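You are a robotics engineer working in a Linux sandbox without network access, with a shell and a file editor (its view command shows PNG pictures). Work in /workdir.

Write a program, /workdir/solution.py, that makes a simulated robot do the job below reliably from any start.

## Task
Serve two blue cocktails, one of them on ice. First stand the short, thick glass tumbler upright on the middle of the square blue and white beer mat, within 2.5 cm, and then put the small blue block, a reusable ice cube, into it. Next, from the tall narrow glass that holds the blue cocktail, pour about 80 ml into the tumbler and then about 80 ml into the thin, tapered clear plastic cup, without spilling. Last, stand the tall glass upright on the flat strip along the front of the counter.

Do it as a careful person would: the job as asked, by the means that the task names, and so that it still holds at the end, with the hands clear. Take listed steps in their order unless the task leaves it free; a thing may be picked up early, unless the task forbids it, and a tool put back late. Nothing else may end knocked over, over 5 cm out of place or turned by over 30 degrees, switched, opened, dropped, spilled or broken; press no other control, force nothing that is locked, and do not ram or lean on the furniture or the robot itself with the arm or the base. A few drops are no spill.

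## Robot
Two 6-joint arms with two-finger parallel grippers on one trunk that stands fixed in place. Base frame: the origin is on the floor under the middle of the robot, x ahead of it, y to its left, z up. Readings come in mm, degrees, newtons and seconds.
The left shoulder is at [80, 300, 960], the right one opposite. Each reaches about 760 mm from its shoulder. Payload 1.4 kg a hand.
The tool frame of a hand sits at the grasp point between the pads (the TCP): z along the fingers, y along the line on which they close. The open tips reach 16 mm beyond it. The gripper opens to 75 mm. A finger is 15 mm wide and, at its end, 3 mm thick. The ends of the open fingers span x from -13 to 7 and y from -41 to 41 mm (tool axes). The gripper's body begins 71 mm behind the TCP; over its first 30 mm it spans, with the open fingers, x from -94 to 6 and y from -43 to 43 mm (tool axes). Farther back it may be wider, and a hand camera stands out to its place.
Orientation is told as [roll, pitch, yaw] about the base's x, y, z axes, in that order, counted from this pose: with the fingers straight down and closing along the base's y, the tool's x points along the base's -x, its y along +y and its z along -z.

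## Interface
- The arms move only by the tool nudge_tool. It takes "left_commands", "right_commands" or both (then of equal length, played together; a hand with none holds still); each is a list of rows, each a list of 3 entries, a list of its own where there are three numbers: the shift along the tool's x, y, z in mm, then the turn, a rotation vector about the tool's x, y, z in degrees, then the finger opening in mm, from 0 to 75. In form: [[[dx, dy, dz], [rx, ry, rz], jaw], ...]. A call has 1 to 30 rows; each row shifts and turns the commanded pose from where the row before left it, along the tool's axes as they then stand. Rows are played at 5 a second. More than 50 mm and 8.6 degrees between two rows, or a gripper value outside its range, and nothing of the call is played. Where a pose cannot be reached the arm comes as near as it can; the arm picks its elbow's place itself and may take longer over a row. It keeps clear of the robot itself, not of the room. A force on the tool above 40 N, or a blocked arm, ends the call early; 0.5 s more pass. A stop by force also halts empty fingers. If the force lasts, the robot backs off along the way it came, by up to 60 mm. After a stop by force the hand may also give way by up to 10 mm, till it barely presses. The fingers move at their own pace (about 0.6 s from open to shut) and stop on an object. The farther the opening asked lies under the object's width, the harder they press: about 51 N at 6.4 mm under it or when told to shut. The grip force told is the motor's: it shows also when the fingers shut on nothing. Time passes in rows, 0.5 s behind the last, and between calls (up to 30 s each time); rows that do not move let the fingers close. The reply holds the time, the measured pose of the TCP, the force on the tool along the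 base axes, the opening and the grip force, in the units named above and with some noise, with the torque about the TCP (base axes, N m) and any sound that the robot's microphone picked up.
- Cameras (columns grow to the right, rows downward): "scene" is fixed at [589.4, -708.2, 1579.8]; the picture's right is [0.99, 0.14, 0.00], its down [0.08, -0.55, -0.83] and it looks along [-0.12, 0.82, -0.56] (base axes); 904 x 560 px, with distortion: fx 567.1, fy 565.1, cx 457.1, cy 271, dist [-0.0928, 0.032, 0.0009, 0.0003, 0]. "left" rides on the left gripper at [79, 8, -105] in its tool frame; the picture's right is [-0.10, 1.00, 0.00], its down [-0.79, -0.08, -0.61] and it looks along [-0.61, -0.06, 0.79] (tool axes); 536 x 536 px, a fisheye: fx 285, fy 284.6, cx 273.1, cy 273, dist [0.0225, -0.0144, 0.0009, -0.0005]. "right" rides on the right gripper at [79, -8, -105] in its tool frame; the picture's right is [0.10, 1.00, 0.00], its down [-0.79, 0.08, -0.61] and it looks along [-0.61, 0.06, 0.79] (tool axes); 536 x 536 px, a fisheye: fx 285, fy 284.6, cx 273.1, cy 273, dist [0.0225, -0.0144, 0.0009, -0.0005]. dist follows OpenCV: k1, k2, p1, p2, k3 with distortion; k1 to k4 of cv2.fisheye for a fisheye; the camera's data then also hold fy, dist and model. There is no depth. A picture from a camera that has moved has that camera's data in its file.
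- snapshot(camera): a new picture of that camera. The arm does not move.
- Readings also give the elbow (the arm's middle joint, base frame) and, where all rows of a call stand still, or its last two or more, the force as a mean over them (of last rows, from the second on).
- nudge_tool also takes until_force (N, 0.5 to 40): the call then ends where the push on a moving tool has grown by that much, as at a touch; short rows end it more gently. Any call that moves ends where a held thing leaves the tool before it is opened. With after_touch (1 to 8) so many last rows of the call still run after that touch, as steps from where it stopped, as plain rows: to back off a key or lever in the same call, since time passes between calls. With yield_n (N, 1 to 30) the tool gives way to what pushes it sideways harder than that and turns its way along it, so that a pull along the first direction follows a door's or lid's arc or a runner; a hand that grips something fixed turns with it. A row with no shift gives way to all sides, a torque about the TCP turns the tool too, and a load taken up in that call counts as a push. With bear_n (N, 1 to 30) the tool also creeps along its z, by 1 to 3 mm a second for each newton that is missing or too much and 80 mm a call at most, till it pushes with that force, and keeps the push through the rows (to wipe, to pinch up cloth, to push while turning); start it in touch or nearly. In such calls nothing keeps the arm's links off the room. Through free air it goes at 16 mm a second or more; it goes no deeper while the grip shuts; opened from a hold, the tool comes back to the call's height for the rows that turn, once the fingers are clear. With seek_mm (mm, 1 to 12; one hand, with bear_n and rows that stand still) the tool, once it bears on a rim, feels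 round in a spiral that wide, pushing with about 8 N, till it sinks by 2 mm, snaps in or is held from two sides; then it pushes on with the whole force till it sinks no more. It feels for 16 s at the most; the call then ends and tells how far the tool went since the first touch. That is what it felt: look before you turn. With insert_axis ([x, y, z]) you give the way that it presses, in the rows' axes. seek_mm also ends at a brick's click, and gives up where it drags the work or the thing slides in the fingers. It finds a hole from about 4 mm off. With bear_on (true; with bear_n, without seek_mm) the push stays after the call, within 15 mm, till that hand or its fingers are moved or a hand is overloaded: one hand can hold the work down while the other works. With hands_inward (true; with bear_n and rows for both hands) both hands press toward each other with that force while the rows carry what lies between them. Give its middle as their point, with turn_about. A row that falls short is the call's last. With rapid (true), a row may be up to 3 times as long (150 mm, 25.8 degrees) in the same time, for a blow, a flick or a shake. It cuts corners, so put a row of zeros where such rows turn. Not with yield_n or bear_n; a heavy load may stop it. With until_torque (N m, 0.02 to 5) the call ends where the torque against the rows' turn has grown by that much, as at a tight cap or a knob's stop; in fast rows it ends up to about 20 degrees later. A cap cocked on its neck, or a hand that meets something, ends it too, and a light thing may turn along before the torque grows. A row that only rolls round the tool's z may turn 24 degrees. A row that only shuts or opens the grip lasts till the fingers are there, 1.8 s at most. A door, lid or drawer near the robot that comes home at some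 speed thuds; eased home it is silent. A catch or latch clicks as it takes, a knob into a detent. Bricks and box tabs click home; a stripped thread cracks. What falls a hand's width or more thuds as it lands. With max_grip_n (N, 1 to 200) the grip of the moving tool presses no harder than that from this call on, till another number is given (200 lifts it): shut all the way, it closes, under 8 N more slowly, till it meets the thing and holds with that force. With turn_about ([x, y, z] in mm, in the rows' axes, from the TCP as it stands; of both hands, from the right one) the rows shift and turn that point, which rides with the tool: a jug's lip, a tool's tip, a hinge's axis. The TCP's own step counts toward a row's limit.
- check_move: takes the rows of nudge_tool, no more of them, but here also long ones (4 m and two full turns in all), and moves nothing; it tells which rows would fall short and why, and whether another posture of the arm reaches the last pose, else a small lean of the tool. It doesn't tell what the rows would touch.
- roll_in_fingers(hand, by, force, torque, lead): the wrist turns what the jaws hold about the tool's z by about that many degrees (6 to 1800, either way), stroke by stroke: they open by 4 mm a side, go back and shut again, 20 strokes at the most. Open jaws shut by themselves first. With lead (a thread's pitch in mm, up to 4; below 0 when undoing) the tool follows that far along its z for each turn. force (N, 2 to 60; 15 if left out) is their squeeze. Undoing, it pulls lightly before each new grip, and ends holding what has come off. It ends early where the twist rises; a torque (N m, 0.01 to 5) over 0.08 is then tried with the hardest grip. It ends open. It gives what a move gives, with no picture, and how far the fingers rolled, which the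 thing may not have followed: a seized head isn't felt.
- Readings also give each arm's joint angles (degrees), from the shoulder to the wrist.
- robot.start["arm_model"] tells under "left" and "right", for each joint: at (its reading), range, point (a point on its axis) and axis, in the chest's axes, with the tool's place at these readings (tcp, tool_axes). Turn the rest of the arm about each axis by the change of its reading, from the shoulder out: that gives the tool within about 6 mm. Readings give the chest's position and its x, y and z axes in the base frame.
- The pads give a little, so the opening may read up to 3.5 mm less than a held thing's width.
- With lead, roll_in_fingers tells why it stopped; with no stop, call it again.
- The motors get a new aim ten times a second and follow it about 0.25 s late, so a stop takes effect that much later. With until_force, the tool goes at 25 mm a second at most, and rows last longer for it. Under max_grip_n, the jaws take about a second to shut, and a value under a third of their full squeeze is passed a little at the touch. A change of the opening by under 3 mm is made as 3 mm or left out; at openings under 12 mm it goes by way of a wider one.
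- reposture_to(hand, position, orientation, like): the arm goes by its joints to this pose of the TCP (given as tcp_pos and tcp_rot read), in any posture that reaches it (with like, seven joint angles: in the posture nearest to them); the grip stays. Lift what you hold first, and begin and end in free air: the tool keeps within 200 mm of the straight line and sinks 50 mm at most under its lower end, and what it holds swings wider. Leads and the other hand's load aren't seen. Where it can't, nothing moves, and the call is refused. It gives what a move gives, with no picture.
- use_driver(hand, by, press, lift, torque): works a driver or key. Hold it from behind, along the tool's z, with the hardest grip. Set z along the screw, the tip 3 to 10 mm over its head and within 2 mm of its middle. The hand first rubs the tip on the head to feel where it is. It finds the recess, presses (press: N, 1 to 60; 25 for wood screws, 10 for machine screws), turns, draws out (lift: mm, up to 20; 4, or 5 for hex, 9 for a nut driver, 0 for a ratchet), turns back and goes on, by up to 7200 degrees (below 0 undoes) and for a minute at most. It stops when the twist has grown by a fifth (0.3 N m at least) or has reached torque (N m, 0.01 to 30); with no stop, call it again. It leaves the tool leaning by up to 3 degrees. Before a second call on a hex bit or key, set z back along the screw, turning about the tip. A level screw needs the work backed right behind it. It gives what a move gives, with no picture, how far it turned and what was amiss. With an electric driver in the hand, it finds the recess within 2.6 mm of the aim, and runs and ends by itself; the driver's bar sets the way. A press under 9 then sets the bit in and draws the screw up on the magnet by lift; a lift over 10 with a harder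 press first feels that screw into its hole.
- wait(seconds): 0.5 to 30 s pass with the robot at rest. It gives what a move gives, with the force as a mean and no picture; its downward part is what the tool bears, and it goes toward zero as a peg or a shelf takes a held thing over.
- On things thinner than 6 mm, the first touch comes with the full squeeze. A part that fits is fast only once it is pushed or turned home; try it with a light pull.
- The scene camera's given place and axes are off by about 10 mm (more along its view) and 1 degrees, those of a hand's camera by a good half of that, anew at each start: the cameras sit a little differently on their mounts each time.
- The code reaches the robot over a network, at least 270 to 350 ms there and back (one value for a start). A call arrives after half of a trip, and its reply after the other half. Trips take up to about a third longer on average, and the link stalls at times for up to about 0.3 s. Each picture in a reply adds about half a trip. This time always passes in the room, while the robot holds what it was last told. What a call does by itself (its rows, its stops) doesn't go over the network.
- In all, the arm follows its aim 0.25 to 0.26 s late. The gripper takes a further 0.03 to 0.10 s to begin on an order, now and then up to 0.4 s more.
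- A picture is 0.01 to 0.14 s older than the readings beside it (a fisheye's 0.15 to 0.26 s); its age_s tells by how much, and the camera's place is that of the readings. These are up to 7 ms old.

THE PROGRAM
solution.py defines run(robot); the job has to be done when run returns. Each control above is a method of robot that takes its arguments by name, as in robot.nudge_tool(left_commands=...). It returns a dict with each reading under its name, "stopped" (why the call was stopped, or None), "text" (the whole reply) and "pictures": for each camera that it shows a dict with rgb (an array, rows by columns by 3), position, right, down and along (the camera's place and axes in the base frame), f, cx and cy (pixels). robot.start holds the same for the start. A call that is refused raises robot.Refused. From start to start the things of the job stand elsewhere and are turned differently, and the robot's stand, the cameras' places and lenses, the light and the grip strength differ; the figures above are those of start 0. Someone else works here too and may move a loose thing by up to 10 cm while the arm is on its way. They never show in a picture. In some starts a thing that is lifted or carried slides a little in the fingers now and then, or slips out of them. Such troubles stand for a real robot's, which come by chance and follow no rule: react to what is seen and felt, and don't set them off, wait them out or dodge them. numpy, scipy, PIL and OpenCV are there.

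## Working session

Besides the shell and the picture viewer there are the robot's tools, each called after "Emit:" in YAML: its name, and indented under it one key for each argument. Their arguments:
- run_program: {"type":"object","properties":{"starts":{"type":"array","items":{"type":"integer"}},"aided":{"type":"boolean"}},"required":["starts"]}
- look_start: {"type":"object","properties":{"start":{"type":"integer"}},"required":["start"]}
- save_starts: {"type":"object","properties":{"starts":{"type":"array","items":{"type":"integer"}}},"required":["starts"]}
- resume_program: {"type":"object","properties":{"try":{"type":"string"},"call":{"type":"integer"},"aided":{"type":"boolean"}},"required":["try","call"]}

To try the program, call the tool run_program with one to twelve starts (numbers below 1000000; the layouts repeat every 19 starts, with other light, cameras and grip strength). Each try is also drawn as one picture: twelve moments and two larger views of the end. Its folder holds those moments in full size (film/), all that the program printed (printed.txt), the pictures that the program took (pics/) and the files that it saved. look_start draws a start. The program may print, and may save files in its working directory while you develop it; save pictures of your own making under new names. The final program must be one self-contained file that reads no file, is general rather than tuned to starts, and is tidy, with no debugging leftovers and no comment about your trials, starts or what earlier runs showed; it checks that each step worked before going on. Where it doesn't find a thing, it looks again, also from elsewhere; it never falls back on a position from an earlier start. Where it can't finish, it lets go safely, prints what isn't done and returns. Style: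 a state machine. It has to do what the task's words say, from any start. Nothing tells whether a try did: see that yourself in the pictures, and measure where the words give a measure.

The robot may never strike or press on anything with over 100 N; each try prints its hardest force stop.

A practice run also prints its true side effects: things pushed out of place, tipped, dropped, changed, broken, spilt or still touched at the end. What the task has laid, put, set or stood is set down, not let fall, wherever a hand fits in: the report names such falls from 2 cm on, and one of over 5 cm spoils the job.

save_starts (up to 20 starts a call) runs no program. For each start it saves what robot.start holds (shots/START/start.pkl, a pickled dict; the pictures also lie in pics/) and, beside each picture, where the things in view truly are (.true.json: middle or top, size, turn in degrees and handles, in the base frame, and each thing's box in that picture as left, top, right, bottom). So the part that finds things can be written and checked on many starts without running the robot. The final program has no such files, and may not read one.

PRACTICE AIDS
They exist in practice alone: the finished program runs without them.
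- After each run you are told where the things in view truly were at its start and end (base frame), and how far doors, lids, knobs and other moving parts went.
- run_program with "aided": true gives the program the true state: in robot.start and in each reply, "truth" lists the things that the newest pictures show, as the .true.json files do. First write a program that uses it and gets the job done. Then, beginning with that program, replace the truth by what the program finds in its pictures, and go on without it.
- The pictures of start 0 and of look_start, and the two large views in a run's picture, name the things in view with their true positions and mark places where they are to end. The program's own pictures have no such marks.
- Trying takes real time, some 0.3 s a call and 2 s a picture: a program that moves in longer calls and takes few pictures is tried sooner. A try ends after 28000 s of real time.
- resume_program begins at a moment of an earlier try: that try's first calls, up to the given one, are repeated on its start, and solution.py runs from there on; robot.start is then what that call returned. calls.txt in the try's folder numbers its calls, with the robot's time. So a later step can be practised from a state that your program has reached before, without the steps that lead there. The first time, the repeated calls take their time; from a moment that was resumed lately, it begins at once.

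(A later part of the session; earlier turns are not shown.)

Emit:
run_program:
  starts: [6004,6006,6008,6009,6011,6013,6014,6015,6017,6018,6020,6022]

```text
start 6004: the program ran to its end; ended at 385 s after 165 calls; force stops 0; side effects: none; picture: runs/018_start6004/film.png
truly, at the start (base frame, mm): tumbler middle [488.0, 273.0, 946.0], turned -110.0 degrees; beer mat middle [515.0, -81.0, 901.0], turned 162.0 degrees; small block middle [526.0, 64.0, 922.0], turned 73.0 degrees; tall glass middle [598.0, -195.0, 975.0], turned -97.0 degrees; plastic cup middle [700.0, -205.0, 933.0], turned -90.0 degrees; counter front strip top [510.0, 200.0, 900.0], turned -90.0 degrees; third lane key middle [403.0, 286.0, 775.0], slid to -0.0 (shut 0.0, open 5.0); fifth lane key middle [403.0, -205.0, 775.0], slid to -0.0 (shut 0.0, open 5.0); sixth lane key middle [403.0, -448.0, 775.0], slid to -0.0 (shut 0.0, open 5.0); second lane key middle [403.0, 521.0, 775.0], slid to -0.0 (shut 0.0, open 5.0); fourth lane key middle [403.0, 43.0, 775.0], slid to -0.0 (shut 0.0, open 5.0); fifth cup carrier middle [701.0, -205.0, 886.0], slid to 334.8 (shut 0.0, open 335.0)
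truly, at the end (base frame, mm): tumbler middle [516.0, -86.0, 948.0], turned -168.0 degrees; beer mat middle [515.0, -81.0, 901.0], turned 162.0 degrees; small block middle [516.0, -86.0, 936.0], turned 42.0 degrees; tall glass middle [540.0, -294.0, 975.0], turned -123.0 degrees; plastic cup middle [701.0, -203.0, 933.0], turned -90.0 degrees; counter front strip top [510.0, 200.0, 900.0], turned -90.0 degrees; sixth lane key middle [403.0, -448.0, 775.0], slid to -0.0 (shut 0.0, open 5.0); fifth lane key middle [403.0, -205.0, 775.0], slid to -0.0 (shut 0.0, open 5.0)
truly, parts that move: third lane key slides from 0 (shut) to 5 (open) mm: -0 at the start, -0 to -0 on the way, -0 at the end; fifth lane key slides from 0 (shut) to 5 (open) mm: -0 at the start, -0 to -0 on the way, -0 at the end; sixth lane key slides from 0 (shut) to 5 (open) mm: -0 at the start, -0 to -0 on the way, -0 at the end; second lane key slides from 0 (shut) to 5 (open) mm: -0 at the start, -0 to -0 on the way, -0 at the end; fourth lane key slides from 0 (shut) to 5 (open) mm: -0 at the start, -0 to -0 on the way, -0 at the end; fifth cup carrier slides from 0 (shut) to 335 (open) mm: 334.8 at the start, 334.8 to 334.8 on the way, 334.8 at the end; third cup carrier slides from 0 (shut) to 318 (open) mm: 0 at the start, 0 to 0 on the way, 0 at the end; sixth cup carrier slides from 0 (shut) to 377 (open) mm: 0 at the start, 0 to 0 on the way, 0 at the end
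Poured into the tumbler: 75 ml
Poured into the cup: 75 ml

start 6006: the program ran to its end; ended at 367 s after 164 calls; force stops 0; side effects: none; picture: runs/018_start6006/film.png
truly, at the start (base frame, mm): tumbler middle [594.0, -20.0, 946.0], turned 172.0 degrees; beer mat middle [561.0, -169.0, 901.0], turned -99.0 degrees; small block middle [414.0, 22.0, 922.0], turned 89.0 degrees; tall glass middle [466.0, -213.0, 975.0], turned 96.0 degrees; plastic cup middle [700.0, -305.0, 933.0], turned -90.0 degrees; counter front strip top [510.0, 100.0, 900.0], turned -90.0 degrees; fifth lane key middle [403.0, -305.0, 775.0], slid to -0.0 (shut 0.0, open 5.0); third lane key middle [403.0, 186.0, 775.0], slid to -0.0 (shut 0.0, open 5.0); second lane key middle [403.0, 421.0, 775.0], slid to -0.0 (shut 0.0, open 5.0); sixth lane key middle [403.0, -548.0, 775.0], slid to -0.0 (shut 0.0, open 5.0); fourth lane key middle [403.0, -57.0, 775.0], slid to -0.0 (shut 0.0, open 5.0); first lane key middle [403.0, 662.0, 775.0], slid to -0.0 (shut 0.0, open 5.0); fifth cup carrier middle [701.0, -305.0, 886.0], slid to 334.8 (shut 0.0, open 335.0)
truly, at the end (base frame, mm): tumbler middle [559.0, -164.0, 948.0], turned 113.0 degrees; beer mat middle [563.0, -169.0, 901.0], turned -96.0 degrees; small block middle [559.0, -164.0, 936.0], turned 48.0 degrees; tall glass middle [531.0, -379.0, 975.0], turned 90.0 degrees; plastic cup middle [701.0, -303.0, 933.0], turned -89.0 degrees; counter front strip top [510.0, 100.0, 900.0], turned -90.0 degrees; fifth lane key middle [403.0, -305.0, 775.0], slid to -0.0 (shut 0.0, open 5.0); second lane key middle [403.0, 421.0, 775.0], slid to -0.0 (shut 0.0, open 5.0); sixth lane key middle [403.0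, -548.0, 775.0], slid to -0.0 (shut 0.0, open 5.0); third lane key middle [403.0, 186.0, 775.0], slid to -0.0 (shut 0.0, open 5.0); first lane key middle [403.0, 662.0, 775.0], slid to -0.0 (shut 0.0, open 5.0); fifth cup carrier middle [701.0, -305.0, 886.0], slid to 334.8 (shut 0.0, open 335.0); fourth lane key middle [403.0, -57.0, 775.0], slid to -0.0 (shut 0.0, open 5.0)
truly, parts that move: fifth lane key slides from 0 (shut) to 5 (open) mm: -0 at the start, -0 to -0 on the way, -0 at the end; third lane key slides from 0 (shut) to 5 (open) mm: -0 at the start, -0 to -0 on the way, -0 at the end; second lane key slides from 0 (shut) to 5 (open) mm: -0 at the start, -0 to -0 on the way, -0 at the end; sixth lane key slides from 0 (shut) to 5 (open) mm: -0 at the start, -0 to -0 on the way, -0 at the end; fourth lane key slides from 0 (shut) to 5 (open) mm: -0 at the start, -0 to -0 on the way, -0 at the end; first lane key slides from 0 (shut) to 5 (open) mm: -0 at the start, -0 to -0 on the way, -0 at the end; fifth cup carrier slides from 0 (shut) to 335 (open) mm: 334.8 at the start, 334.8 to 334.8 on the way, 334.8 at the end; sixth cup carrier slides from 0 (shut) to 377 (open) mm: 0 at the start, 0 to 0 on the way, 0 at the end
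Setback: the right hand was stopped: stopped in row 15 (right hand): the held thing left the tool; the commanded pose is now the measured one
Poured into the tumbler: 76 ml
Poured into the cup: 84 ml

start 6008: the program ran to its end; ended at 306 s after 137 calls; force stops 0; side effects: none; picture: runs/018_start6008/film.png
truly, at the start (base frame, mm): tumbler middle [585.0, 71.0, 946.0], turned -19.0 degrees; beer mat middle [480.0, -211.0, 901.0], turned 4.0 degrees; small block middle [543.0, -113.0, 922.0], turned -67.0 degrees; tall glass middle [566.0, -443.0, 975.0], turned -123.0 degrees; plastic cup middle [700.0, -255.0, 933.0], turned -90.0 degrees; counter front strip top [510.0, 150.0, 900.0], turned -90.0 degrees; fifth lane key middle [403.0, -255.0, 775.0], slid to -0.0 (shut 0.0, open 5.0); third lane key middle [403.0, 236.0, 775.0], slid to -0.0 (shut 0.0, open 5.0); second lane key middle [403.0, 471.0, 775.0], slid to -0.0 (shut 0.0, open 5.0); sixth lane key middle [403.0, -498.0, 775.0], slid to -0.0 (shut 0.0, open 5.0); fourth lane key middle [403.0, -7.0, 775.0], slid to -0.0 (shut 0.0, open 5.0); fifth cup carrier middle [701.0, -255.0, 886.0], slid to 334.8 (shut 0.0, open 335.0); first lane key middle [403.0, 712.0, 775.0], slid to -0.0 (shut 0.0, open 5.0)
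truly, at the end (base frame, mm): tumbler middle [482.0, -212.0, 948.0], turned -22.0 degrees; beer mat middle [482.0, -210.0, 901.0], turned 4.0 degrees; small block middle [483.0, -212.0, 936.0], turned -78.0 degrees; tall glass middle [546.0, -332.0, 975.0], turned -126.0 degrees; plastic cup middle [701.0, -253.0, 933.0], turned -91.0 degrees; counter front strip top [510.0, 150.0, 900.0], turned -90.0 degrees; second lane key middle [403.0, 471.0, 775.0], slid to -0.0 (shut 0.0, open 5.0); fifth lane key middle [403.0, -255.0, 775.0], slid to -0.0 (shut 0.0, open 5.0); third lane key middle [403.0, 236.0, 775.0], slid to -0.0 (shut 0.0, open 5.0); sixth lane key middle [403.0, -498.0, 775.0], slid to -0.0 (shut 0.0, open 5.0); fifth cup carrier middle [701.0, -255.0, 886.0], slid to 334.8 (shut 0.0, open 335.0)
truly, parts that move: fifth lane key slides from 0 (shut) to 5 (open) mm: -0 at the start, -0 to -0 on the way, -0 at the end; third lane key slides from 0 (shut) to 5 (open) mm: -0 at the start, -0 to -0 on the way, -0 at the end; second lane key slides from 0 (shut) to 5 (open) mm: -0 at the start, -0 to -0 on the way, -0 at the end; sixth lane key slides from 0 (shut) to 5 (open) mm: -0 at the start, -0 to -0 on the way, -0 at the end; fourth lane key slides from 0 (shut) to 5 (open) mm: -0 at the start, -0 to -0 on the way, -0 at the end; fifth cup carrier slides from 0 (shut) to 335 (open) mm: 334.8 at the start, 334.8 to 334.8 on the way, 334.8 at the end; first lane key slides from 0 (shut) to 5 (open) mm: -0 at the start, -0 to -0 on the way, -0 at the end; fourth cup carrier slides from 0 (shut) to 319 (open) mm: 0 at the start, 0 to 0 on the way, 0 at the end
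Poured into the tumbler: 90 ml
Poured into the cup: 79 ml

start 6009: the program ran to its end; ended at 304 s after 135 calls; force stops 0; side effects: none; picture: runs/018_start6009/film.png
truly, at the start (base frame, mm): tumbler middle [589.0, 22.0, 946.0], turned 175.0 degrees; beer mat middle [449.0, -241.0, 901.0], turned 87.0 degrees; small block middle [454.0, -112.0, 922.0], turned -47.0 degrees; tall glass middle [621.0, -466.0, 975.0], turned 131.0 degrees; plastic cup middle [700.0, -305.0, 933.0], turned -90.0 degrees; counter front strip top [510.0, 100.0, 900.0], turned -90.0 degrees; fifth lane key middle [403.0, -305.0, 775.0], slid to -0.0 (shut 0.0, open 5.0); third lane key middle [403.0, 186.0, 775.0], slid to -0.0 (shut 0.0, open 5.0); second lane key middle [403.0, 421.0, 775.0], slid to -0.0 (shut 0.0, open 5.0); sixth lane key middle [403.0, -548.0, 775.0], slid to -0.0 (shut 0.0, open 5.0); fourth lane key middle [403.0, -57.0, 775.0], slid to -0.0 (shut 0.0, open 5.0); first lane key middle [403.0, 662.0, 775.0], slid to -0.0 (shut 0.0, open 5.0); fifth cup carrier middle [701.0, -305.0, 886.0], slid to 334.8 (shut 0.0, open 335.0)
truly, at the end (base frame, mm): tumbler middle [446.0, -242.0, 948.0], turned 166.0 degrees; beer mat middle [449.0, -241.0, 901.0], turned 86.0 degrees; small block middle [446.0, -242.0, 936.0], turned -81.0 degrees; tall glass middle [549.0, -121.0, 975.0], turned 132.0 degrees; plastic cup middle [700.0, -308.0, 933.0], turned -89.0 degrees; counter front strip top [510.0, 100.0, 900.0], turned -90.0 degrees; fifth lane key middle [403.0, -305.0, 775.0], slid to -0.0 (shut 0.0, open 5.0); second lane key middle [403.0, 421.0, 775.0], slid to -0.0 (shut 0.0, open 5.0); sixth lane key middle [403.0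, -548.0, 775.0], slid to -0.0 (shut 0.0, open 5.0); third lane key middle [403.0, 186.0, 775.0], slid to -0.0 (shut 0.0, open 5.0); first lane key middle [403.0, 662.0, 775.0], slid to -0.0 (shut 0.0, open 5.0); fifth cup carrier middle [701.0, -305.0, 886.0], slid to 334.8 (shut 0.0, open 335.0); fourth lane key middle [403.0, -57.0, 775.0], slid to -0.0 (shut 0.0, open 5.0)
truly, parts that move: fifth lane key slides from 0 (shut) to 5 (open) mm: -0 at the start, -0 to -0 on the way, -0 at the end; third lane key slides from 0 (shut) to 5 (open) mm: -0 at the start, -0 to -0 on the way, -0 at the end; second lane key slides from 0 (shut) to 5 (open) mm: -0 at the start, -0 to -0 on the way, -0 at the end; sixth lane key slides from 0 (shut) to 5 (open) mm: -0 at the start, -0 to -0 on the way, -0 at the end; fourth lane key slides from 0 (shut) to 5 (open) mm: -0 at the start, -0 to -0 on the way, -0 at the end; first lane key slides from 0 (shut) to 5 (open) mm: -0 at the start, -0 to -0 on the way, -0 at the end; fifth cup carrier slides from 0 (shut) to 335 (open) mm: 334.8 at the start, 334.8 to 334.8 on the way, 334.8 at the end; fourth cup carrier slides from 0 (shut) to 319 (open) mm: 0 at the start, 0 to 0 on the way, 0 at the end
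Poured into the tumbler: 76 ml
Poured into the cup: 77 ml

start 6011: the program ran to its end; ended at 328 s after 140 calls; force stops 0; side effects: none; picture: runs/018_start6011/film.png
truly, at the start (base frame, mm): tumbler middle [541.0, 225.0, 946.0], turned 121.0 degrees; beer mat middle [491.0, -47.0, 901.0], turned -142.0 degrees; small block middle [433.0, 148.0, 922.0], turned 81.0 degrees; tall glass middle [508.0, -268.0, 975.0], turned -146.0 degrees; plastic cup middle [700.0, -205.0, 933.0], turned -90.0 degrees; counter front strip top [510.0, 200.0, 900.0], turned -90.0 degrees; third lane key middle [403.0, 286.0, 775.0], slid to -0.0 (shut 0.0, open 5.0); fifth lane key middle [403.0, -205.0, 775.0], slid to -0.0 (shut 0.0, open 5.0); sixth lane key middle [403.0, -448.0, 775.0], slid to -0.0 (shut 0.0, open 5.0); second lane key middle [403.0, 521.0, 775.0], slid to -0.0 (shut 0.0, open 5.0); fourth lane key middle [403.0, 43.0, 775.0], slid to -0.0 (shut 0.0, open 5.0); fifth cup carrier middle [701.0, -205.0, 886.0], slid to 334.8 (shut 0.0, open 335.0)
truly, at the end (base frame, mm): tumbler middle [491.0, -48.0, 948.0], turned 64.0 degrees; beer mat middle [491.0, -47.0, 901.0], turned -142.0 degrees; small block middle [491.0, -48.0, 936.0], turned 58.0 degrees; tall glass middle [514.0, -177.0, 975.0], turned -120.0 degrees; plastic cup middle [701.0, -207.0, 933.0], turned -88.0 degrees; counter front strip top [510.0, 200.0, 900.0], turned -90.0 degrees; sixth lane key middle [403.0, -448.0, 775.0], slid to -0.0 (shut 0.0, open 5.0); fifth lane key middle [403.0, -205.0, 775.0], slid to -0.0 (shut 0.0, open 5.0)
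truly, parts that move: third lane key slides from 0 (shut) to 5 (open) mm: -0 at the start, -0 to -0 on the way, -0 at the end; fifth lane key slides from 0 (shut) to 5 (open) mm: -0 at the start, -0 to -0 on the way, -0 at the end; sixth lane key slides from 0 (shut) to 5 (open) mm: -0 at the start, -0 to -0 on the way, -0 at the end; second lane key slides from 0 (shut) to 5 (open) mm: -0 at the start, -0 to -0 on the way, -0 at the end; fourth lane key slides from 0 (shut) to 5 (open) mm: -0 at the start, -0 to -0 on the way, -0 at the end; fifth cup carrier slides from 0 (shut) to 335 (open) mm: 334.8 at the start, 334.8 to 334.8 on the way, 334.8 at the end; fourth cup carrier slides from 0 (shut) to 319 (open) mm: 0 at the start, 0 to 0 on the way, 0 at the end
Poured into the tumbler: 77 ml
Poured into the cup: 76 ml

start 6013: the program ran to its end; ended at 336 s after 144 calls; force stops 0; side effects: none; picture: runs/018_start6013/film.png
truly, at the start (base frame, mm): tumbler middle [498.0, 126.0, 946.0], turned 1.0 degrees; beer mat middle [528.0, -72.0, 901.0], turned -103.0 degrees; small block middle [513.0, 22.0, 922.0], turned -4.0 degrees; tall glass middle [589.0, -229.0, 975.0], turned 127.0 degrees; plastic cup middle [700.0, -255.0, 933.0], turned -90.0 degrees; counter front strip top [510.0, 150.0, 900.0], turned -90.0 degrees; fifth lane key middle [403.0, -255.0, 775.0], slid to -0.0 (shut 0.0, open 5.0); third lane key middle [403.0, 236.0, 775.0], slid to -0.0 (shut 0.0, open 5.0); second lane key middle [403.0, 471.0, 775.0], slid to -0.0 (shut 0.0, open 5.0); sixth lane key middle [403.0, -498.0, 775.0], slid to -0.0 (shut 0.0, open 5.0); fourth lane key middle [403.0, -7.0, 775.0], slid to -0.0 (shut 0.0, open 5.0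); fifth cup carrier middle [701.0, -255.0, 886.0], slid to 334.8 (shut 0.0, open 335.0); first lane key middle [403.0, 712.0, 775.0], slid to -0.0 (shut 0.0, open 5.0)
truly, at the end (base frame, mm): tumbler middle [528.0, -75.0, 948.0], turned -30.0 degrees; beer mat middle [528.0, -72.0, 901.0], turned -103.0 degrees; small block middle [528.0, -76.0, 936.0], turned 53.0 degrees; tall glass middle [553.0, -330.0, 975.0], turned 132.0 degrees; plastic cup middle [701.0, -253.0, 933.0], turned -90.0 degrees; counter front strip top [510.0, 150.0, 900.0], turned -90.0 degrees; fifth lane key middle [403.0, -255.0, 775.0], slid to -0.0 (shut 0.0, open 5.0); sixth lane key middle [403.0, -498.0, 775.0], slid to -0.0 (shut 0.0, open 5.0); fifth cup carrier middle [701.0, -255.0, 886.0], slid to 334.8 (shut 0.0, open 335.0)
truly, parts that move: fifth lane key slides from 0 (shut) to 5 (open) mm: -0 at the start, -0 to -0 on the way, -0 at the end; third lane key slides from 0 (shut) to 5 (open) mm: -0 at the start, -0 to -0 on the way, -0 at the end; second lane key slides from 0 (shut) to 5 (open) mm: -0 at the start, -0 to -0 on the way, -0 at the end; sixth lane key slides from 0 (shut) to 5 (open) mm: -0 at the start, -0 to -0 on the way, -0 at the end; fourth lane key slides from 0 (shut) to 5 (open) mm: -0 at the start, -0 to -0 on the way, -0 at the end; fifth cup carrier slides from 0 (shut) to 335 (open) mm: 334.8 at the start, 334.8 to 334.8 on the way, 334.8 at the end; first lane key slides from 0 (shut) to 5 (open) mm: -0 at the start, -0 to -0 on the way, -0 at the end; sixth cup carrier slides from 0 (shut) to 377 (open) mm: 0 at the start, 0 to 0 on the way, 0 at the end
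Poured into the tumbler: 80 ml
Poured into the cup: 77 ml

start 6014: the program ran to its end; ended at 324 s after 145 calls; force stops 0; side effects: none; picture: runs/018_start6014/film.png
truly, at the start (base frame, mm): tumbler middle [600.0, 243.0, 946.0], turned -43.0 degrees; beer mat middle [543.0, 113.0, 901.0], turned 174.0 degrees; small block middle [436.0, 240.0, 922.0], turned -60.0 degrees; tall glass middle [420.0, -33.0, 975.0], turned 103.0 degrees; plastic cup middle [700.0, -305.0, 933.0], turned -90.0 degrees; counter front strip top [510.0, 100.0, 900.0], turned -90.0 degrees; fifth lane key middle [403.0, -305.0, 775.0], slid to -0.0 (shut 0.0, open 5.0); third lane key middle [403.0, 186.0, 775.0], slid to -0.0 (shut 0.0, open 5.0); second lane key middle [403.0, 421.0, 775.0], slid to -0.0 (shut 0.0, open 5.0); fourth lane key middle [403.0, -57.0, 775.0], slid to -0.0 (shut 0.0, open 5.0); sixth lane key middle [403.0, -548.0, 775.0], slid to -0.0 (shut 0.0, open 5.0); first lane key middle [403.0, 662.0, 775.0], slid to -0.0 (shut 0.0, open 5.0); fifth cup carrier middle [701.0, -305.0, 886.0], slid to 334.8 (shut 0.0, open 335.0)
truly, at the end (base frame, mm): tumbler middle [542.0, 110.0, 948.0], turned -84.0 degrees; beer mat middle [543.0, 113.0, 901.0], turned 174.0 degrees; small block middle [543.0, 110.0, 936.0], turned -21.0 degrees; tall glass middle [523.0, -361.0, 975.0], turned 73.0 degrees; plastic cup middle [701.0, -303.0, 933.0], turned -90.0 degrees; counter front strip top [510.0, 100.0, 900.0], turned -90.0 degrees; fifth lane key middle [403.0, -305.0, 775.0], slid to -0.0 (shut 0.0, open 5.0); sixth lane key middle [403.0, -548.0, 775.0], slid to -0.0 (shut 0.0, open 5.0); third lane key middle [403.0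, 186.0, 775.0], slid to -0.0 (shut 0.0, open 5.0); fifth cup carrier middle [701.0, -305.0, 886.0], slid to 334.8 (shut 0.0, open 335.0); fourth lane key middle [403.0, -57.0, 775.0], slid to -0.0 (shut 0.0, open 5.0)
truly, parts that move: fifth lane key slides from 0 (shut) to 5 (open) mm: -0 at the start, -0 to -0 on the way, -0 at the end; third lane key slides from 0 (shut) to 5 (open) mm: -0 at the start, -0 to -0 on the way, -0 at the end; second lane key slides from 0 (shut) to 5 (open) mm: -0 at the start, -0 to -0 on the way, -0 at the end; fourth lane key slides from 0 (shut) to 5 (open) mm: -0 at the start, -0 to -0 on the way, -0 at the end; sixth lane key slides from 0 (shut) to 5 (open) mm: -0 at the start, -0 to -0 on the way, -0 at the end; first lane key slides from 0 (shut) to 5 (open) mm: -0 at the start, -0 to -0 on the way, -0 at the end; fifth cup carrier slides from 0 (shut) to 335 (open) mm: 334.8 at the start, 334.8 to 334.8 on the way, 334.8 at the end; sixth cup carrier slides from 0 (shut) to 377 (open) mm: 0 at the start, 0 to 0 on the way, 0 at the end
Poured into the tumbler: 84 ml
Poured into the cup: 81 ml

start 6015: the program ran to its end; ended at 423 s after 181 calls; force stops 0; side effects: none; picture: runs/018_start6015/film.png
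truly, at the start (base frame, mm): tumbler middle [425.0, 164.0, 946.0], turned 15.0 degrees; beer mat middle [579.0, -35.0, 901.0], turned 162.0 degrees; small block middle [425.0, -79.0, 922.0], turned 69.0 degrees; tall glass middle [552.0, -323.0, 975.0], turned -142.0 degrees; plastic cup middle [650.0, -155.0, 933.0], turned -90.0 degrees; counter front strip top [460.0, 250.0, 900.0], turned -90.0 degrees; third lane key middle [353.0, 336.0, 775.0], slid to -0.0 (shut 0.0, open 5.0); sixth lane key middle [353.0, -398.0, 775.0], slid to -0.0 (shut 0.0, open 5.0); fourth lane key middle [353.0, 93.0, 775.0], slid to -0.0 (shut 0.0, open 5.0); second lane key middle [353.0, 571.0, 775.0], slid to -0.0 (shut 0.0, open 5.0); fifth lane key middle [353.0, -155.0, 775.0], slid to -0.0 (shut 0.0, open 5.0)
truly, at the end (base frame, mm): tumbler middle [577.0, -38.0, 948.0], turned 10.0 degrees; beer mat middle [579.0, -35.0, 901.0], turned 162.0 degrees; small block middle [577.0, -38.0, 936.0], turned 116.0 degrees; tall glass middle [514.0, -244.0, 975.0], turned -153.0 degrees; plastic cup middle [650.0, -154.0, 933.0], turned -90.0 degrees; counter front strip top [460.0, 250.0, 900.0], turned -90.0 degrees; sixth lane key middle [353.0, -398.0, 775.0], slid to -0.0 (shut 0.0, open 5.0); fifth lane key middle [353.0, -155.0, 775.0], slid to -0.0 (shut 0.0, open 5.0); fourth lane key middle [353.0, 93.0, 775.0], slid to -0.0 (shut 0.0, open 5.0); fifth cup carrier middle [651.0, -155.0, 886.0], slid to 334.8 (shut 0.0, open 335.0)
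truly, parts that move: third lane key slides from 0 (shut) to 5 (open) mm: -0 at the start, -0 to -0 on the way, -0 at the end; sixth lane key slides from 0 (shut) to 5 (open) mm: -0 at the start, -0 to -0 on the way, -0 at the end; fourth lane key slides from 0 (shut) to 5 (open) mm: -0 at the start, -0 to -0 on the way, -0 at the end; second lane key slides from 0 (shut) to 5 (open) mm: -0 at the start, -0 to -0 on the way, -0 at the end; fifth lane key slides from 0 (shut) to 5 (open) mm: -0 at the start, -0 to -0 on the way, -0 at the end; fifth cup carrier slides from 0 (shut) to 335 (open) mm: 334.8 at the start, 334.8 to 334.8 on the way, 334.8 at the end; fourth cup carrier slides from 0 (shut) to 319 (open) mm: 0 at the start, 0 to 0 on the way, 0 at the end; sixth cup carrier slides from 0 (shut) to 377 (open) mm: 0 at the start, 0 to 0 on the way, 0 at the end
Poured into the tumbler: 96 ml
Poured into the cup: 80 ml

start 6017: the program ran to its end; ended at 411 s after 185 calls; force stops 0; side effects: none; picture: runs/018_start6017/film.png
truly, at the start (base frame, mm): tumbler middle [594.0, 37.0, 946.0], turned -84.0 degrees; beer mat middle [457.0, -24.0, 901.0], turned 165.0 degrees; small block middle [427.0, 170.0, 922.0], turned 88.0 degrees; tall glass middle [606.0, -268.0, 975.0], turned -19.0 degrees; plastic cup middle [700.0, -105.0, 933.0], turned -90.0 degrees; counter front strip top [510.0, 300.0, 900.0], turned -90.0 degrees; sixth lane key middle [403.0, -348.0, 775.0], slid to -0.0 (shut 0.0, open 5.0); third lane key middle [403.0, 386.0, 775.0], slid to -0.0 (shut 0.0, open 5.0); fourth lane key middle [403.0, 143.0, 775.0], slid to -0.0 (shut 0.0, open 5.0); fifth lane key middle [403.0, -105.0, 775.0], slid to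 -0.0 (shut 0.0, open 5.0); second lane key middle [403.0, 621.0, 775.0], slid to -0.0 (shut 0.0, open 5.0); fifth cup carrier middle [701.0, -105.0, 886.0], slid to 334.8 (shut 0.0, open 335.0)
truly, at the end (base frame, mm): tumbler middle [456.0, -22.0, 948.0], turned -80.0 degrees; beer mat middle [457.0, -24.0, 901.0], turned 165.0 degrees; small block middle [457.0, -23.0, 936.0], turned 51.0 degrees; tall glass middle [538.0, -241.0, 975.0], turned -19.0 degrees; plastic cup middle [699.0, -104.0, 933.0], turned -91.0 degrees; counter front strip top [510.0, 300.0, 900.0], turned -90.0 degrees; sixth lane key middle [403.0, -348.0, 775.0], slid to -0.0 (shut 0.0, open 5.0); fourth lane key middle [403.0, 143.0, 775.0], slid to -0.0 (shut 0.0, open 5.0); fifth lane key middle [403.0, -105.0, 775.0], slid to -0.0 (shut 0.0, open 5.0)
truly, parts that move: sixth lane key slides from 0 (shut) to 5 (open) mm: -0 at the start, -0 to -0 on the way, -0 at the end; third lane key slides from 0 (shut) to 5 (open) mm: -0 at the start, -0 to -0 on the way, -0 at the end; fourth lane key slides from 0 (shut) to 5 (open) mm: -0 at the start, -0 to -0 on the way, -0 at the end; fifth lane key slides from 0 (shut) to 5 (open) mm: -0 at the start, -0 to -0 on the way, -0 at the end; second lane key slides from 0 (shut) to 5 (open) mm: -0 at the start, -0 to -0 on the way, -0 at the end; fifth cup carrier slides from 0 (shut) to 335 (open) mm: 334.8 at the start, 334.8 to 334.8 on the way, 334.8 at the end; fourth cup carrier slides from 0 (shut) to 319 (open) mm: 0 at the start, 0 to 0 on the way, 0 at the end; sixth cup carrier slides from 0 (shut) to 377 (open) mm: 0 at the start, 0 to 0 on the way, 0 at the end
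Setback: the left hand was stopped: stopped in row 9 (left hand): the held thing left the tool; the commanded pose is now the measured one
Setback: the right hand was stopped: stopped in row 7 (right hand): the held thing left the tool; the commanded pose is now the measured one
Poured into the tumbler: 82 ml
Poured into the cup: 77 ml

start 6018: the program ran to its end; ended at 324 s after 141 calls; force stops 0; side effects: none; picture: runs/018_start6018/film.png
truly, at the start (base frame, mm): tumbler middle [604.0, 99.0, 946.0], turned 27.0 degrees; beer mat middle [509.0, -51.0, 901.0], turned 177.0 degrees; small block middle [421.0, 172.0, 922.0], turned 21.0 degrees; tall glass middle [422.0, -181.0, 975.0], turned 113.0 degrees; plastic cup middle [700.0, -205.0, 933.0], turned -90.0 degrees; counter front strip top [510.0, 200.0, 900.0], turned -90.0 degrees; third lane key middle [403.0, 286.0, 775.0], slid to -0.0 (shut 0.0, open 5.0); fifth lane key middle [403.0, -205.0, 775.0], slid to -0.0 (shut 0.0, open 5.0); sixth lane key middle [403.0, -448.0, 775.0], slid to -0.0 (shut 0.0, open 5.0); second lane key middle [403.0, 521.0, 775.0], slid to -0.0 (shut 0.0, open 5.0); fourth lane key middle [403.0, 43.0, 775.0], slid to -0.0 (shut 0.0, open 5.0); fifth cup carrier middle [701.0, -205.0, 886.0], slid to 334.8 (shut 0.0, open 335.0)
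truly, at the end (base frame, mm): tumbler middle [508.0, -54.0, 948.0], turned -17.0 degrees; beer mat middle [509.0, -51.0, 901.0], turned 177.0 degrees; small block middle [509.0, -54.0, 936.0], turned 52.0 degrees; tall glass middle [515.0, -293.0, 975.0], turned 133.0 degrees; plastic cup middle [700.0, -203.0, 933.0], turned -91.0 degrees; counter front strip top [510.0, 200.0, 900.0], turned -90.0 degrees; sixth lane key middle [403.0, -448.0, 775.0], slid to -0.0 (shut 0.0, open 5.0); fifth lane key middle [403.0, -205.0, 775.0], slid to -0.0 (shut 0.0, open 5.0); fifth cup carrier middle [701.0, -205.0, 886.0], slid to 334.8 (shut 0.0, open 335.0); fourth lane key middle [403.0, 43.0, 775.0], slid to -0.0 (shut 0.0, open 5.0)
truly, parts that move: third lane key slides from 0 (shut) to 5 (open) mm: -0 at the start, -0 to -0 on the way, -0 at the end; fifth lane key slides from 0 (shut) to 5 (open) mm: -0 at the start, -0 to -0 on the way, -0 at the end; sixth lane key slides from 0 (shut) to 5 (open) mm: -0 at the start, -0 to -0 on the way, -0 at the end; second lane key slides from 0 (shut) to 5 (open) mm: -0 at the start, -0 to -0 on the way, -0 at the end; fourth lane key slides from 0 (shut) to 5 (open) mm: -0 at the start, -0 to -0 on the way, -0 at the end; fifth cup carrier slides from 0 (shut) to 335 (open) mm: 334.8 at the start, 334.8 to 334.8 on the way, 334.8 at the end; fourth cup carrier slides from 0 (shut) to 319 (open) mm: 0 at the start, 0 to 0 on the way, 0 at the end; sixth cup carrier slides from 0 (shut) to 377 (open) mm: 0 at the start, 0 to 0 on the way, 0 at the end
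Poured into the tumbler: 83 ml
Poured into the cup: 80 ml

start 6020: the program ran to its end; ended at 384 s after 168 calls; force stops 0; side effects: none; picture: runs/018_start6020/film.png
truly, at the start (base frame, mm): tumbler middle [602.0, 145.0, 946.0], turned -146.0 degrees; beer mat middle [458.0, -142.0, 901.0], turned -89.0 degrees; small block middle [498.0, 82.0, 922.0], turned 57.0 degrees; tall glass middle [600.0, -247.0, 975.0], turned -127.0 degrees; plastic cup middle [700.0, -105.0, 933.0], turned -90.0 degrees; counter front strip top [510.0, 300.0, 900.0], turned -90.0 degrees; sixth lane key middle [403.0, -348.0, 775.0], slid to -0.0 (shut 0.0, open 5.0); third lane key middle [403.0, 386.0, 775.0], slid to -0.0 (shut 0.0, open 5.0); fourth lane key middle [403.0, 143.0, 775.0], slid to -0.0 (shut 0.0, open 5.0); fifth lane key middle [403.0, -105.0, 775.0], slid to -0.0 (shut 0.0, open 5.0); second lane key middle [403.0, 621.0, 775.0], slid to -0.0 (shut 0.0, open 5.0); fifth cup carrier middle [701.0, -105.0, 886.0], slid to 334.8 (shut 0.0, open 335.0)
truly, at the end (base frame, mm): tumbler middle [458.0, -143.0, 948.0], turned 157.0 degrees; beer mat middle [459.0, -141.0, 901.0], turned -88.0 degrees; tall glass middle [542.0, -267.0, 975.0], turned -129.0 degrees; plastic cup middle [701.0, -103.0, 933.0], turned -91.0 degrees; counter front strip top [510.0, 300.0, 900.0], turned -90.0 degrees; sixth lane key middle [403.0, -348.0, 775.0], slid to -0.0 (shut 0.0, open 5.0); fourth lane key middle [403.0, 143.0, 775.0], slid to -0.0 (shut 0.0, open 5.0); fifth lane key middle [403.0, -105.0, 775.0], slid to -0.0 (shut 0.0, open 5.0)
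truly, parts that move: sixth lane key slides from 0 (shut) to 5 (open) mm: -0 at the start, -0 to -0 on the way, -0 at the end; third lane key slides from 0 (shut) to 5 (open) mm: -0 at the start, -0 to -0 on the way, -0 at the end; fourth lane key slides from 0 (shut) to 5 (open) mm: -0 at the start, -0 to -0 on the way, -0 at the end; fifth lane key slides from 0 (shut) to 5 (open) mm: -0 at the start, -0 to -0 on the way, -0 at the end; second lane key slides from 0 (shut) to 5 (open) mm: -0 at the start, -0 to -0 on the way, -0 at the end; fifth cup carrier slides from 0 (shut) to 335 (open) mm: 334.8 at the start, 334.8 to 334.8 on the way, 334.8 at the end; fourth cup carrier slides from 0 (shut) to 319 (open) mm: 0 at the start, 0 to 0 on the way, 0 at the end; sixth cup carrier slides from 0 (shut) to 377 (open) mm: 0 at the start, 0 to 0 on the way, 0 at the end
Poured into the tumbler: 74 ml
Poured into the cup: 82 ml

start 6022: the program ran to its end; ended at 307 s after 135 calls; force stops 0; side effects: none; picture: runs/018_start6022/film.png
truly, at the start (base frame, mm): tumbler middle [485.0, 86.0, 946.0], turned 155.0 degrees; beer mat middle [596.0, -48.0, 901.0], turned 105.0 degrees; small block middle [426.0, -49.0, 922.0], turned 56.0 degrees; tall glass middle [570.0, -196.0, 975.0], turned 93.0 degrees; plastic cup middle [700.0, -305.0, 933.0], turned -90.0 degrees; counter front strip top [510.0, 100.0, 900.0], turned -90.0 degrees; fifth lane key middle [403.0, -305.0, 775.0], slid to -0.0 (shut 0.0, open 5.0); third lane key middle [403.0, 186.0, 775.0], slid to -0.0 (shut 0.0, open 5.0); second lane key middle [403.0, 421.0, 775.0], slid to -0.0 (shut 0.0, open 5.0); fourth lane key middle [403.0, -57.0, 775.0], slid to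 -0.0 (shut 0.0, open 5.0); sixth lane key middle [403.0, -548.0, 775.0], slid to -0.0 (shut 0.0, open 5.0); first lane key middle [403.0, 662.0, 775.0], slid to -0.0 (shut 0.0, open 5.0); fifth cup carrier middle [701.0, -305.0, 886.0], slid to 334.8 (shut 0.0, open 335.0)
truly, at the end (base frame, mm): tumbler middle [597.0, -44.0, 948.0], turned 162.0 degrees; beer mat middle [596.0, -48.0, 901.0], turned 105.0 degrees; small block middle [597.0, -45.0, 936.0], turned 26.0 degrees; tall glass middle [541.0, -387.0, 975.0], turned 48.0 degrees; plastic cup middle [700.0, -303.0, 933.0], turned -92.0 degrees; counter front strip top [510.0, 100.0, 900.0], turned -90.0 degrees; fifth lane key middle [403.0, -305.0, 775.0], slid to -0.0 (shut 0.0, open 5.0); second lane key middle [403.0, 421.0, 775.0], slid to -0.0 (shut 0.0, open 5.0); sixth lane key middle [403.0, -548.0, 775.0], slid to -0.0 (shut 0.0, open 5.0); third lane key middle [403.0, 186.0, 775.0], slid to -0.0 (shut 0.0, open 5.0); fifth cup carrier middle [701.0, -305.0, 886.0], slid to 334.8 (shut 0.0, open 335.0); first lane key middle [403.0, 662.0, 775.0], slid to -0.0 (shut 0.0, open 5.0); fourth lane key middle [403.0, -57.0, 775.0], slid to -0.0 (shut 0.0, open 5.0)
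truly, parts that move: fifth lane key slides from 0 (shut) to 5 (open) mm: -0 at the start, -0 to -0 on the way, -0 at the end; third lane key slides from 0 (shut) to 5 (open) mm: -0 at the start, -0 to -0 on the way, -0 at the end; second lane key slides from 0 (shut) to 5 (open) mm: -0 at the start, -0 to -0 on the way, -0 at the end; fourth lane key slides from 0 (shut) to 5 (open) mm: -0 at the start, -0 to -0 on the way, -0 at the end; sixth lane key slides from 0 (shut) to 5 (open) mm: -0 at the start, -0 to -0 on the way, -0 at the end; first lane key slides from 0 (shut) to 5 (open) mm: -0 at the start, -0 to -0 on the way, -0 at the end; fifth cup carrier slides from 0 (shut) to 335 (open) mm: 334.8 at the start, 334.8 to 334.8 on the way, 334.8 at the end; fourth cup carrier slides from 0 (shut) to 319 (open) mm: 0 at the start, 0 to 0 on the way, 0 at the end
Poured into the tumbler: 83 ml
Poured into the cup: 74 ml
```

```bash
cd /workdir && python3 dev/ends.py runs/018_* ; cat dev/replay2.py; cat dev/replay.py | head -50
```

```text
"""replay2.py RUNS: volumes after each pour, from the right hand's pictures of clean runs"""
import sys,glob,json,os,pickle,numpy as np
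sys.dont_write_bytecode=True
from PIL import Image
import importlib.util
sp=importlib.util.spec_from_file_location('s','/workdir/solution.py'); m=importlib.util.module_from_spec(sp); sp.loader.exec_module(m)
def pic(f):
    j=json.load(open(f[:-4]+'.json')); j['rgb']=np.array(Image.open(f).convert('RGB')); return j
along=np.array([[0.10,1.0,0.0],[-0.79,0.08,-0.61],[-0.61,0.06,0.79]]).T; u,_,vt=np.linalg.svd(along); A0=u@vt; p0=np.array([79,-8,-105.])
for run in sys.argv[1:]:
    calls=[l.split() for l in open(run+'/calls.txt')]
    snaps=[i for i,c in enumerate(calls) if c[-1]=='snapshot']
    allf=[f for f in sorted(glob.glob(run+'/pics/*.png')) if not os.path.basename(f).startswith('000')]
    assert len(allf)==len(snaps),(len(allf),len(snaps))
    v=m.View(pic(allf[1])); v.position,v.axes=p0,A0
    sh,tw,sc=m.find_mount(v,75.); p1,A1=p0+sh,A0@tw
    ax=m.attitude(0,75.); fresh=load=m.Load('glass',(-88*m.UP)@ax,ax.T,75.); out=[]; V=None
    def read(k,bounds):
        global load
        v=m.View(pic(allf[k])); tool=v.axes@A0.T; v.position,v.axes=p1,A1
        l,s=max((m.seat_of_glass(v,x) for x in (load,fresh)),key=lambda r:r[1])
        if s<.6 or 'right' not in allf[k]: return None
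        load=l; return m.CloseUp(v).volume(l,m.UP@tool,bounds,None)[0],l.lean()[1],-l.foot@l.axes[:,2]
    for i,c in enumerate(calls):
        if c[-1]=='wait' and float(c[1])-float(calls[i-1][1])>2:
            k=int(np.searchsorted(snaps,i)); a=read(k-1,(120,260) if V is None else (V-12,V+12))
            if not a: continue
            b=read(k,(max(a[0]-75,20),a[0]+4))
            if not b: continue
            V=b[0]; out.append('%.0f-%.0f=%.0f%s'%(a[0],b[0],a[0]-b[0],'' if abs(a[1]-b[1])<1 and abs(a[2]-b[2])<1.5 else ' (piv %.1f sl %.0f)'%(b[1]-a[1],b[2]-a[2])))
    print(run[-4:],' | '.join(out),flush=True)
"""replay.py RUN: seats and volumes from the right hand's pictures of a clean run"""
import sys,glob,json,os,pickle,numpy as np
sys.dont_write_bytecode=True
from PIL import Image
import importlib.util
sp=importlib.util.spec_from_file_location('s','/workdir/solution.py'); m=importlib.util.module_from_spec(sp); sp.loader.exec_module(m)
np.set_printoptions(precision=1,suppress=True,linewidth=200)
run=sys.argv[1]
def pic(f):
    j=json.load(open(f[:-4]+'.json')); j['rgb']=np.array(Image.open(f).convert('RGB')); return j
fs=sorted(glob.glob(run+'/pics/*right.png'))
j0=pic(fs[0]); print({k:v for k,v in j0.items() if k!='rgb'}) if len(sys.argv)>3 else 0
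along=np.array([[0.10,1.0,0.0],[-0.79,0.08,-0.61],[-0.61,0.06,0.79]]).T; u,_,vt=np.linalg.svd(along); A0=u@vt; p0=np.array([79,-8,-105.])
v=m.View(pic(fs[1])); v.position,v.axes=p0,A0
sh,tw,sc=m.find_mount(v,75.); p1,A1=p0+sh,A0@tw; print('mount',sc,sh)
ax=m.attitude(0,75.); load=m.Load('glass',(-88*m.UP)@ax,ax.T,75.); fresh=load
for f in fs:
    n=int(os.path.basename(f)[:3])
    if n<int(sys.argv[2]): continue
    v=m.View(pic(f)); tool=v.axes@A0.T; v.position,v.axes=p1,A1
    l,s=m.seat_of_glass(v,load)
    if s<.6:
        l2,s2=m.seat_of_glass(v,fresh)
        if s2>s: l,s=l2,s2
    if s<.53: continue
    load=l; t=l.tilt(tool)
    vol=m.CloseUp(v).volume(l,m.UP@tool,(20,260),None) if t<9 else (0,0)
    print(n,'seat %.2f'%s,'grip %.1f'%(-l.foot@l.axes[:,2]),'lean',l.lean()[:2],'tilt %.0f'%t,'V %.0f (%.2f)'%vol)
```

View /tmp/a.png

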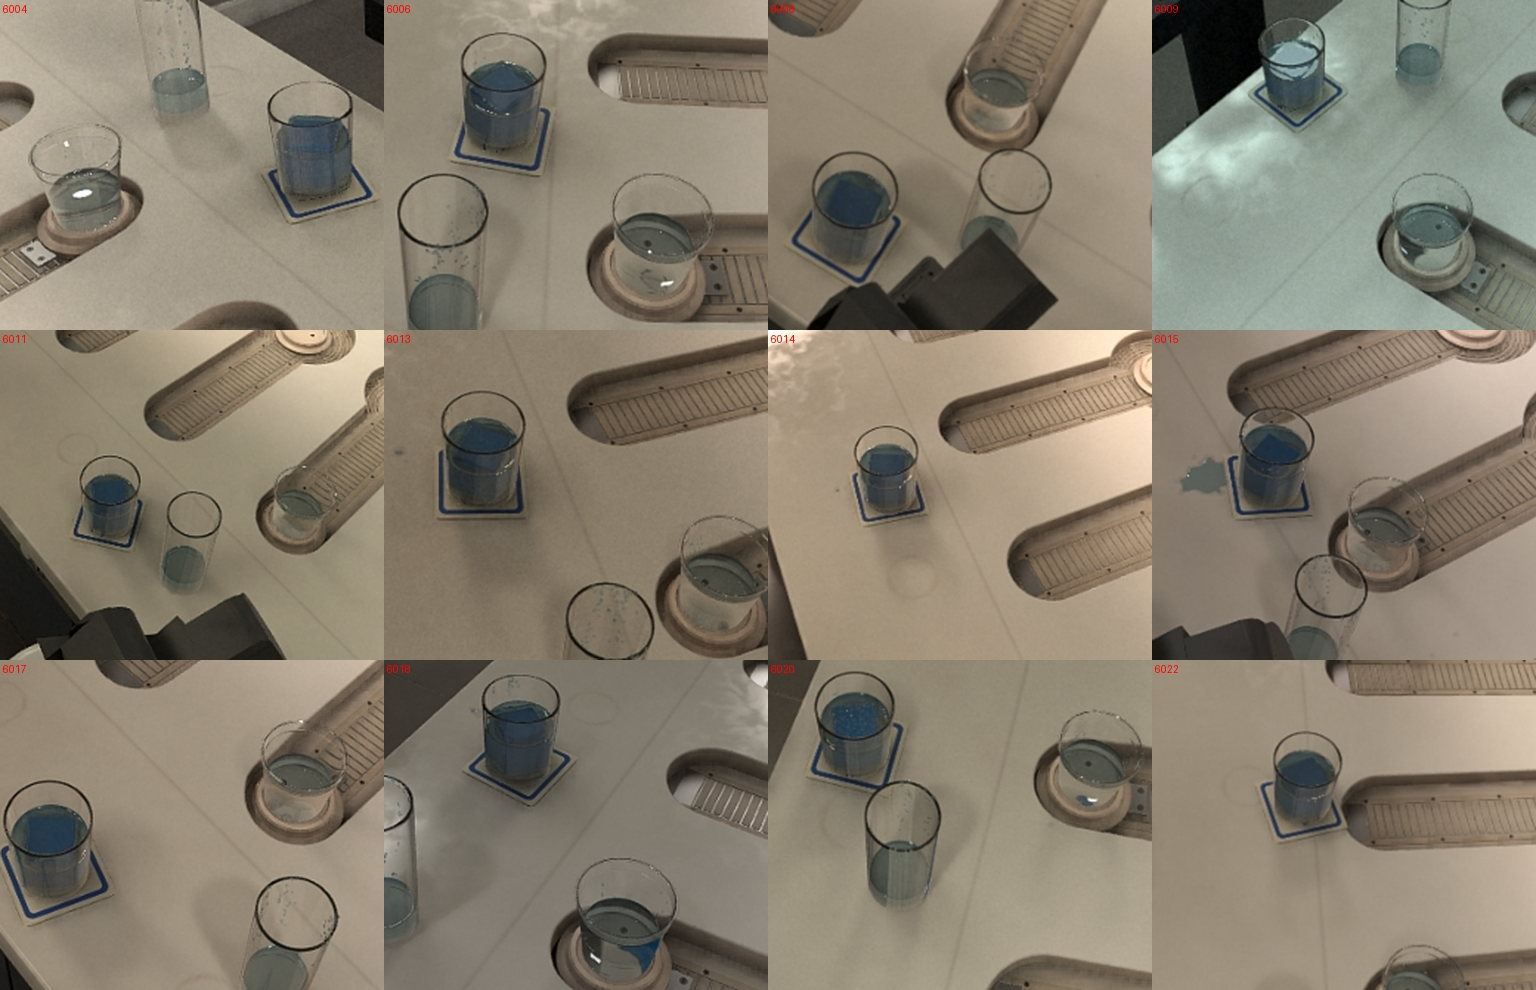

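```bash
cd /workdir && (timeout 550 python3 dev/replay2.py runs/018_start60{04,06,08,09,11,13} > /tmp/r1.txt 2>&1 &); timeout 550 python3 dev/replay2.py runs/018_start60{14,15,17,18,20,22} > /tmp/r2.txt 2>&1; sleep 8; cat /tmp/r1.txt /tmp/r2.txt; cut -c1-60 runs/018_start6015/calls.txt | sed -n 70,182p | awk '{printf "%s:%s:%s ", $1,$2,substr($4,1,2)}'; echo; ls runs/018_start6015/pics/*.png | xargs -n1 basename | sed 's/.png//' | tr '\n' ' '
```

```text
6004 216-150=65 | 150-136=15 | 135-79=56 | 78-58=20
6006 193-140=54 | 140-115=25 (piv 4.2 sl -0) | 116-52=64 (piv -4.0 sl 3) | 61-29=32 (piv -4.5 sl 4)
6008 199-147=52 (piv 1.2 sl -1) | 148-105=42 | 111-58=53 | 58-35=23
6009 202-146=57 | 145-124=21 | 126-73=53 | 71-45=26
6011 200-143=57 | 143-119=25 | 121-69=52 | 69-44=25
6013 197-134=63 (piv 1.4 sl 0) | 134-117=17 | 119-58=60 | 61-43=18
6014 198-149=49 (piv 1.6 sl 4) | 148-115=33 | 116-68=48 (piv 2.0 sl 2) | 64-33=31 (piv -0.0 sl 3)
6015 195-141=54 | 141-136=4 (piv 7.9 sl 5) | 138-99=39 (piv -2.8 sl 3) | 97-41=56 | 41-20=20
6017 199-155=44 | 154-120=34 (piv 2.3 sl 1) | 121-60=61 | 61-43=18
6018 196-143=53 | 143-114=29 | 113-63=50 | 63-33=30
6020 202-147=56 | 143-122=20 | 123-66=57 | 62-43=19
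6022 197-134=62 | 134-107=28 | 108-57=51 | 57-34=22
70:135.7:nu 71:136.1:sn 72:139.5:nu 73:141.2:nu 74:141.6:sn 75:144.8:nu 76:146.5:nu 77:148.1:nu 78:149.9:nu 79:154.7:nu 80:155.1:sn 81:158.3:nu 82:164.7:nu 83:165.0:sn 84:168.9:nu 85:169.2:sn 86:172.8:nu 87:173.2:sn 88:176.9:nu 89:181.2:nu 90:182.8:nu 91:187.7:nu 92:190.5:wa 93:196.0:nu 94:196.3:sn 95:200.7:nu 96:201.0:sn 97:204.5:nu 98:204.9:sn 99:210.3:nu 100:212.1:nu 101:213.7:nu 102:217.6:nu 103:220.4:wa 104:226.1:nu 105:226.5:sn 106:230.4:nu 107:230.8:sn 108:235.4:nu 109:235.8:sn 110:239.8:nu 111:240.1:sn 112:243.6:nu 113:248.3:nu 114:249.9:nu 115:253.6:nu 116:256.5:wa 117:262.2:nu 118:262.6:sn 119:266.4:nu 120:266.7:sn 121:273.3:nu 122:273.6:sn 123:277.7:nu 124:278.1:sn 125:279.2:sn 126:285.6:nu 127:285.9:sn 128:289.2:nu 129:292.3:nu 130:295.6:nu 131:297.7:nu 132:300.5:nu 133:303.3:nu 134:303.7:sn 135:304.5:sn 136:306.2:nu 137:308.0:nu 138:308.4:sn 139:311.6:nu 140:313.4:nu 141:313.7:sn 142:316.8:nu 143:318.5:nu 144:320.2:nu 145:322.0:nu 146:326.4:nu 147:326.8:sn 148:330.2:nu 149:336.1:nu 150:336.4:sn 151:341.3:nu 152:341.7:sn 153:345.1:nu 154:350.0:nu 155:351.7:nu 156:356.4:nu 157:359.3:wa 158:365.5:nu 159:365.8:sn 160:370.3:nu 161:370.6:sn 162:374.7:nu 163:375.1:sn 164:380.9:nu 165:382.6:nu 166:386.4:nu 167:389.3:wa 168:395.4:nu 169:395.8:sn 170:396.9:sn 171:400.8:nu 172:401.1:sn 173:404.5:nu 174:407.6:nu 175:410.7:nu 176:412.8:nu 177:415.7:nu 178:418.6:nu 179:418.9:sn 180:422.3:nu 181:422.6:sn 
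000_left 000_right 000_scene 002_left 005_right 006_scene 008_right 012_left 015_left 019_right 020_scene 024_right 027_right 035_right 040_right 042_right 051_right 053_scene 057_right 060_right 067_right 071_right 084_right 086_scene 089_right 093_right 100_right 104_right 107_right 109_right 118_right 120_right 122_right 131_right 133_right 135_right 138_right 146_right 148_right 151_right 153_right 154_scene 156_right 164_right 165_scene 168_right 171_right 178_right 181_right 184_right 192_right 194_right 196_right 203_right 204_scene 206_right 214_right 216_scene 
```

```bash
cd /workdir && python3 dev/replay.py runs/018_start6015 100 2>&1 | head -22; python3 dev/mont.py 3 0.95 runs/018_start6015/pics/{122,131,133,135,138,146}_right.png
```

```text
mount 0.9876430034637451 [-6.6  1.1  4.3]
100 seat 0.90 grip 86.4 lean [-0.1 -0.9] tilt 1 V 193 (0.85)
104 seat 0.82 grip 86.6 lean [-0.2 -1.1] tilt 20 V 0 (0.00)
107 seat 0.91 grip 86.4 lean [-0.2 -0.9] tilt 1 V 195 (0.65)
109 seat 0.93 grip 86.3 lean [-0.2 -0.9] tilt 1 V 195 (0.73)
118 seat 0.90 grip 86.3 lean [-0.1 -0.8] tilt 1 V 141 (0.69)
120 seat 0.81 grip 86.5 lean [-0.2 -0.9] tilt 20 V 0 (0.00)
122 seat 0.91 grip 86.3 lean [-0.1 -0.8] tilt 1 V 141 (0.69)
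131 seat 0.81 grip 90.9 lean [0.5 7.1] tilt 8 V 136 (0.83)
133 seat 0.79 grip 90.7 lean [0.5 7.1] tilt 1 V 138 (0.74)
135 seat 0.79 grip 90.9 lean [0.6 7. ] tilt 20 V 0 (0.00)
138 seat 0.76 grip 90.7 lean [0.5 7.1] tilt 1 V 136 (0.75)
146 seat 0.75 grip 94.0 lean [0.4 4.9] tilt 2 V 100 (0.71)
148 seat 0.70 grip 93.9 lean [0.5 5.1] tilt 2 V 97 (0.70)
151 seat 0.79 grip 94.0 lean [0.6 5.1] tilt 20 V 0 (0.00)
153 seat 0.76 grip 94.0 lean [0.6 4.9] tilt 1 V 99 (0.79)
156 seat 0.72 grip 93.8 lean [0.5 4.8] tilt 0 V 95 (0.99)
178 seat 0.90 grip 86.5 lean [ 0.  -0.2] tilt 2 V 97 (0.87)
181 seat 0.85 grip 86.8 lean [ 0.  -0.4] tilt 21 V 0 (0.00)
184 seat 0.85 grip 86.6 lean [ 0.  -0.6] tilt 1 V 99 (0.82)
192 seat 0.82 grip 87.5 lean [ 0.  -0.5] tilt 1 V 42 (0.73)
194 seat 0.83 grip 87.8 lean [ 0.1 -0.7] tilt 21 V 0 (0.00)
```

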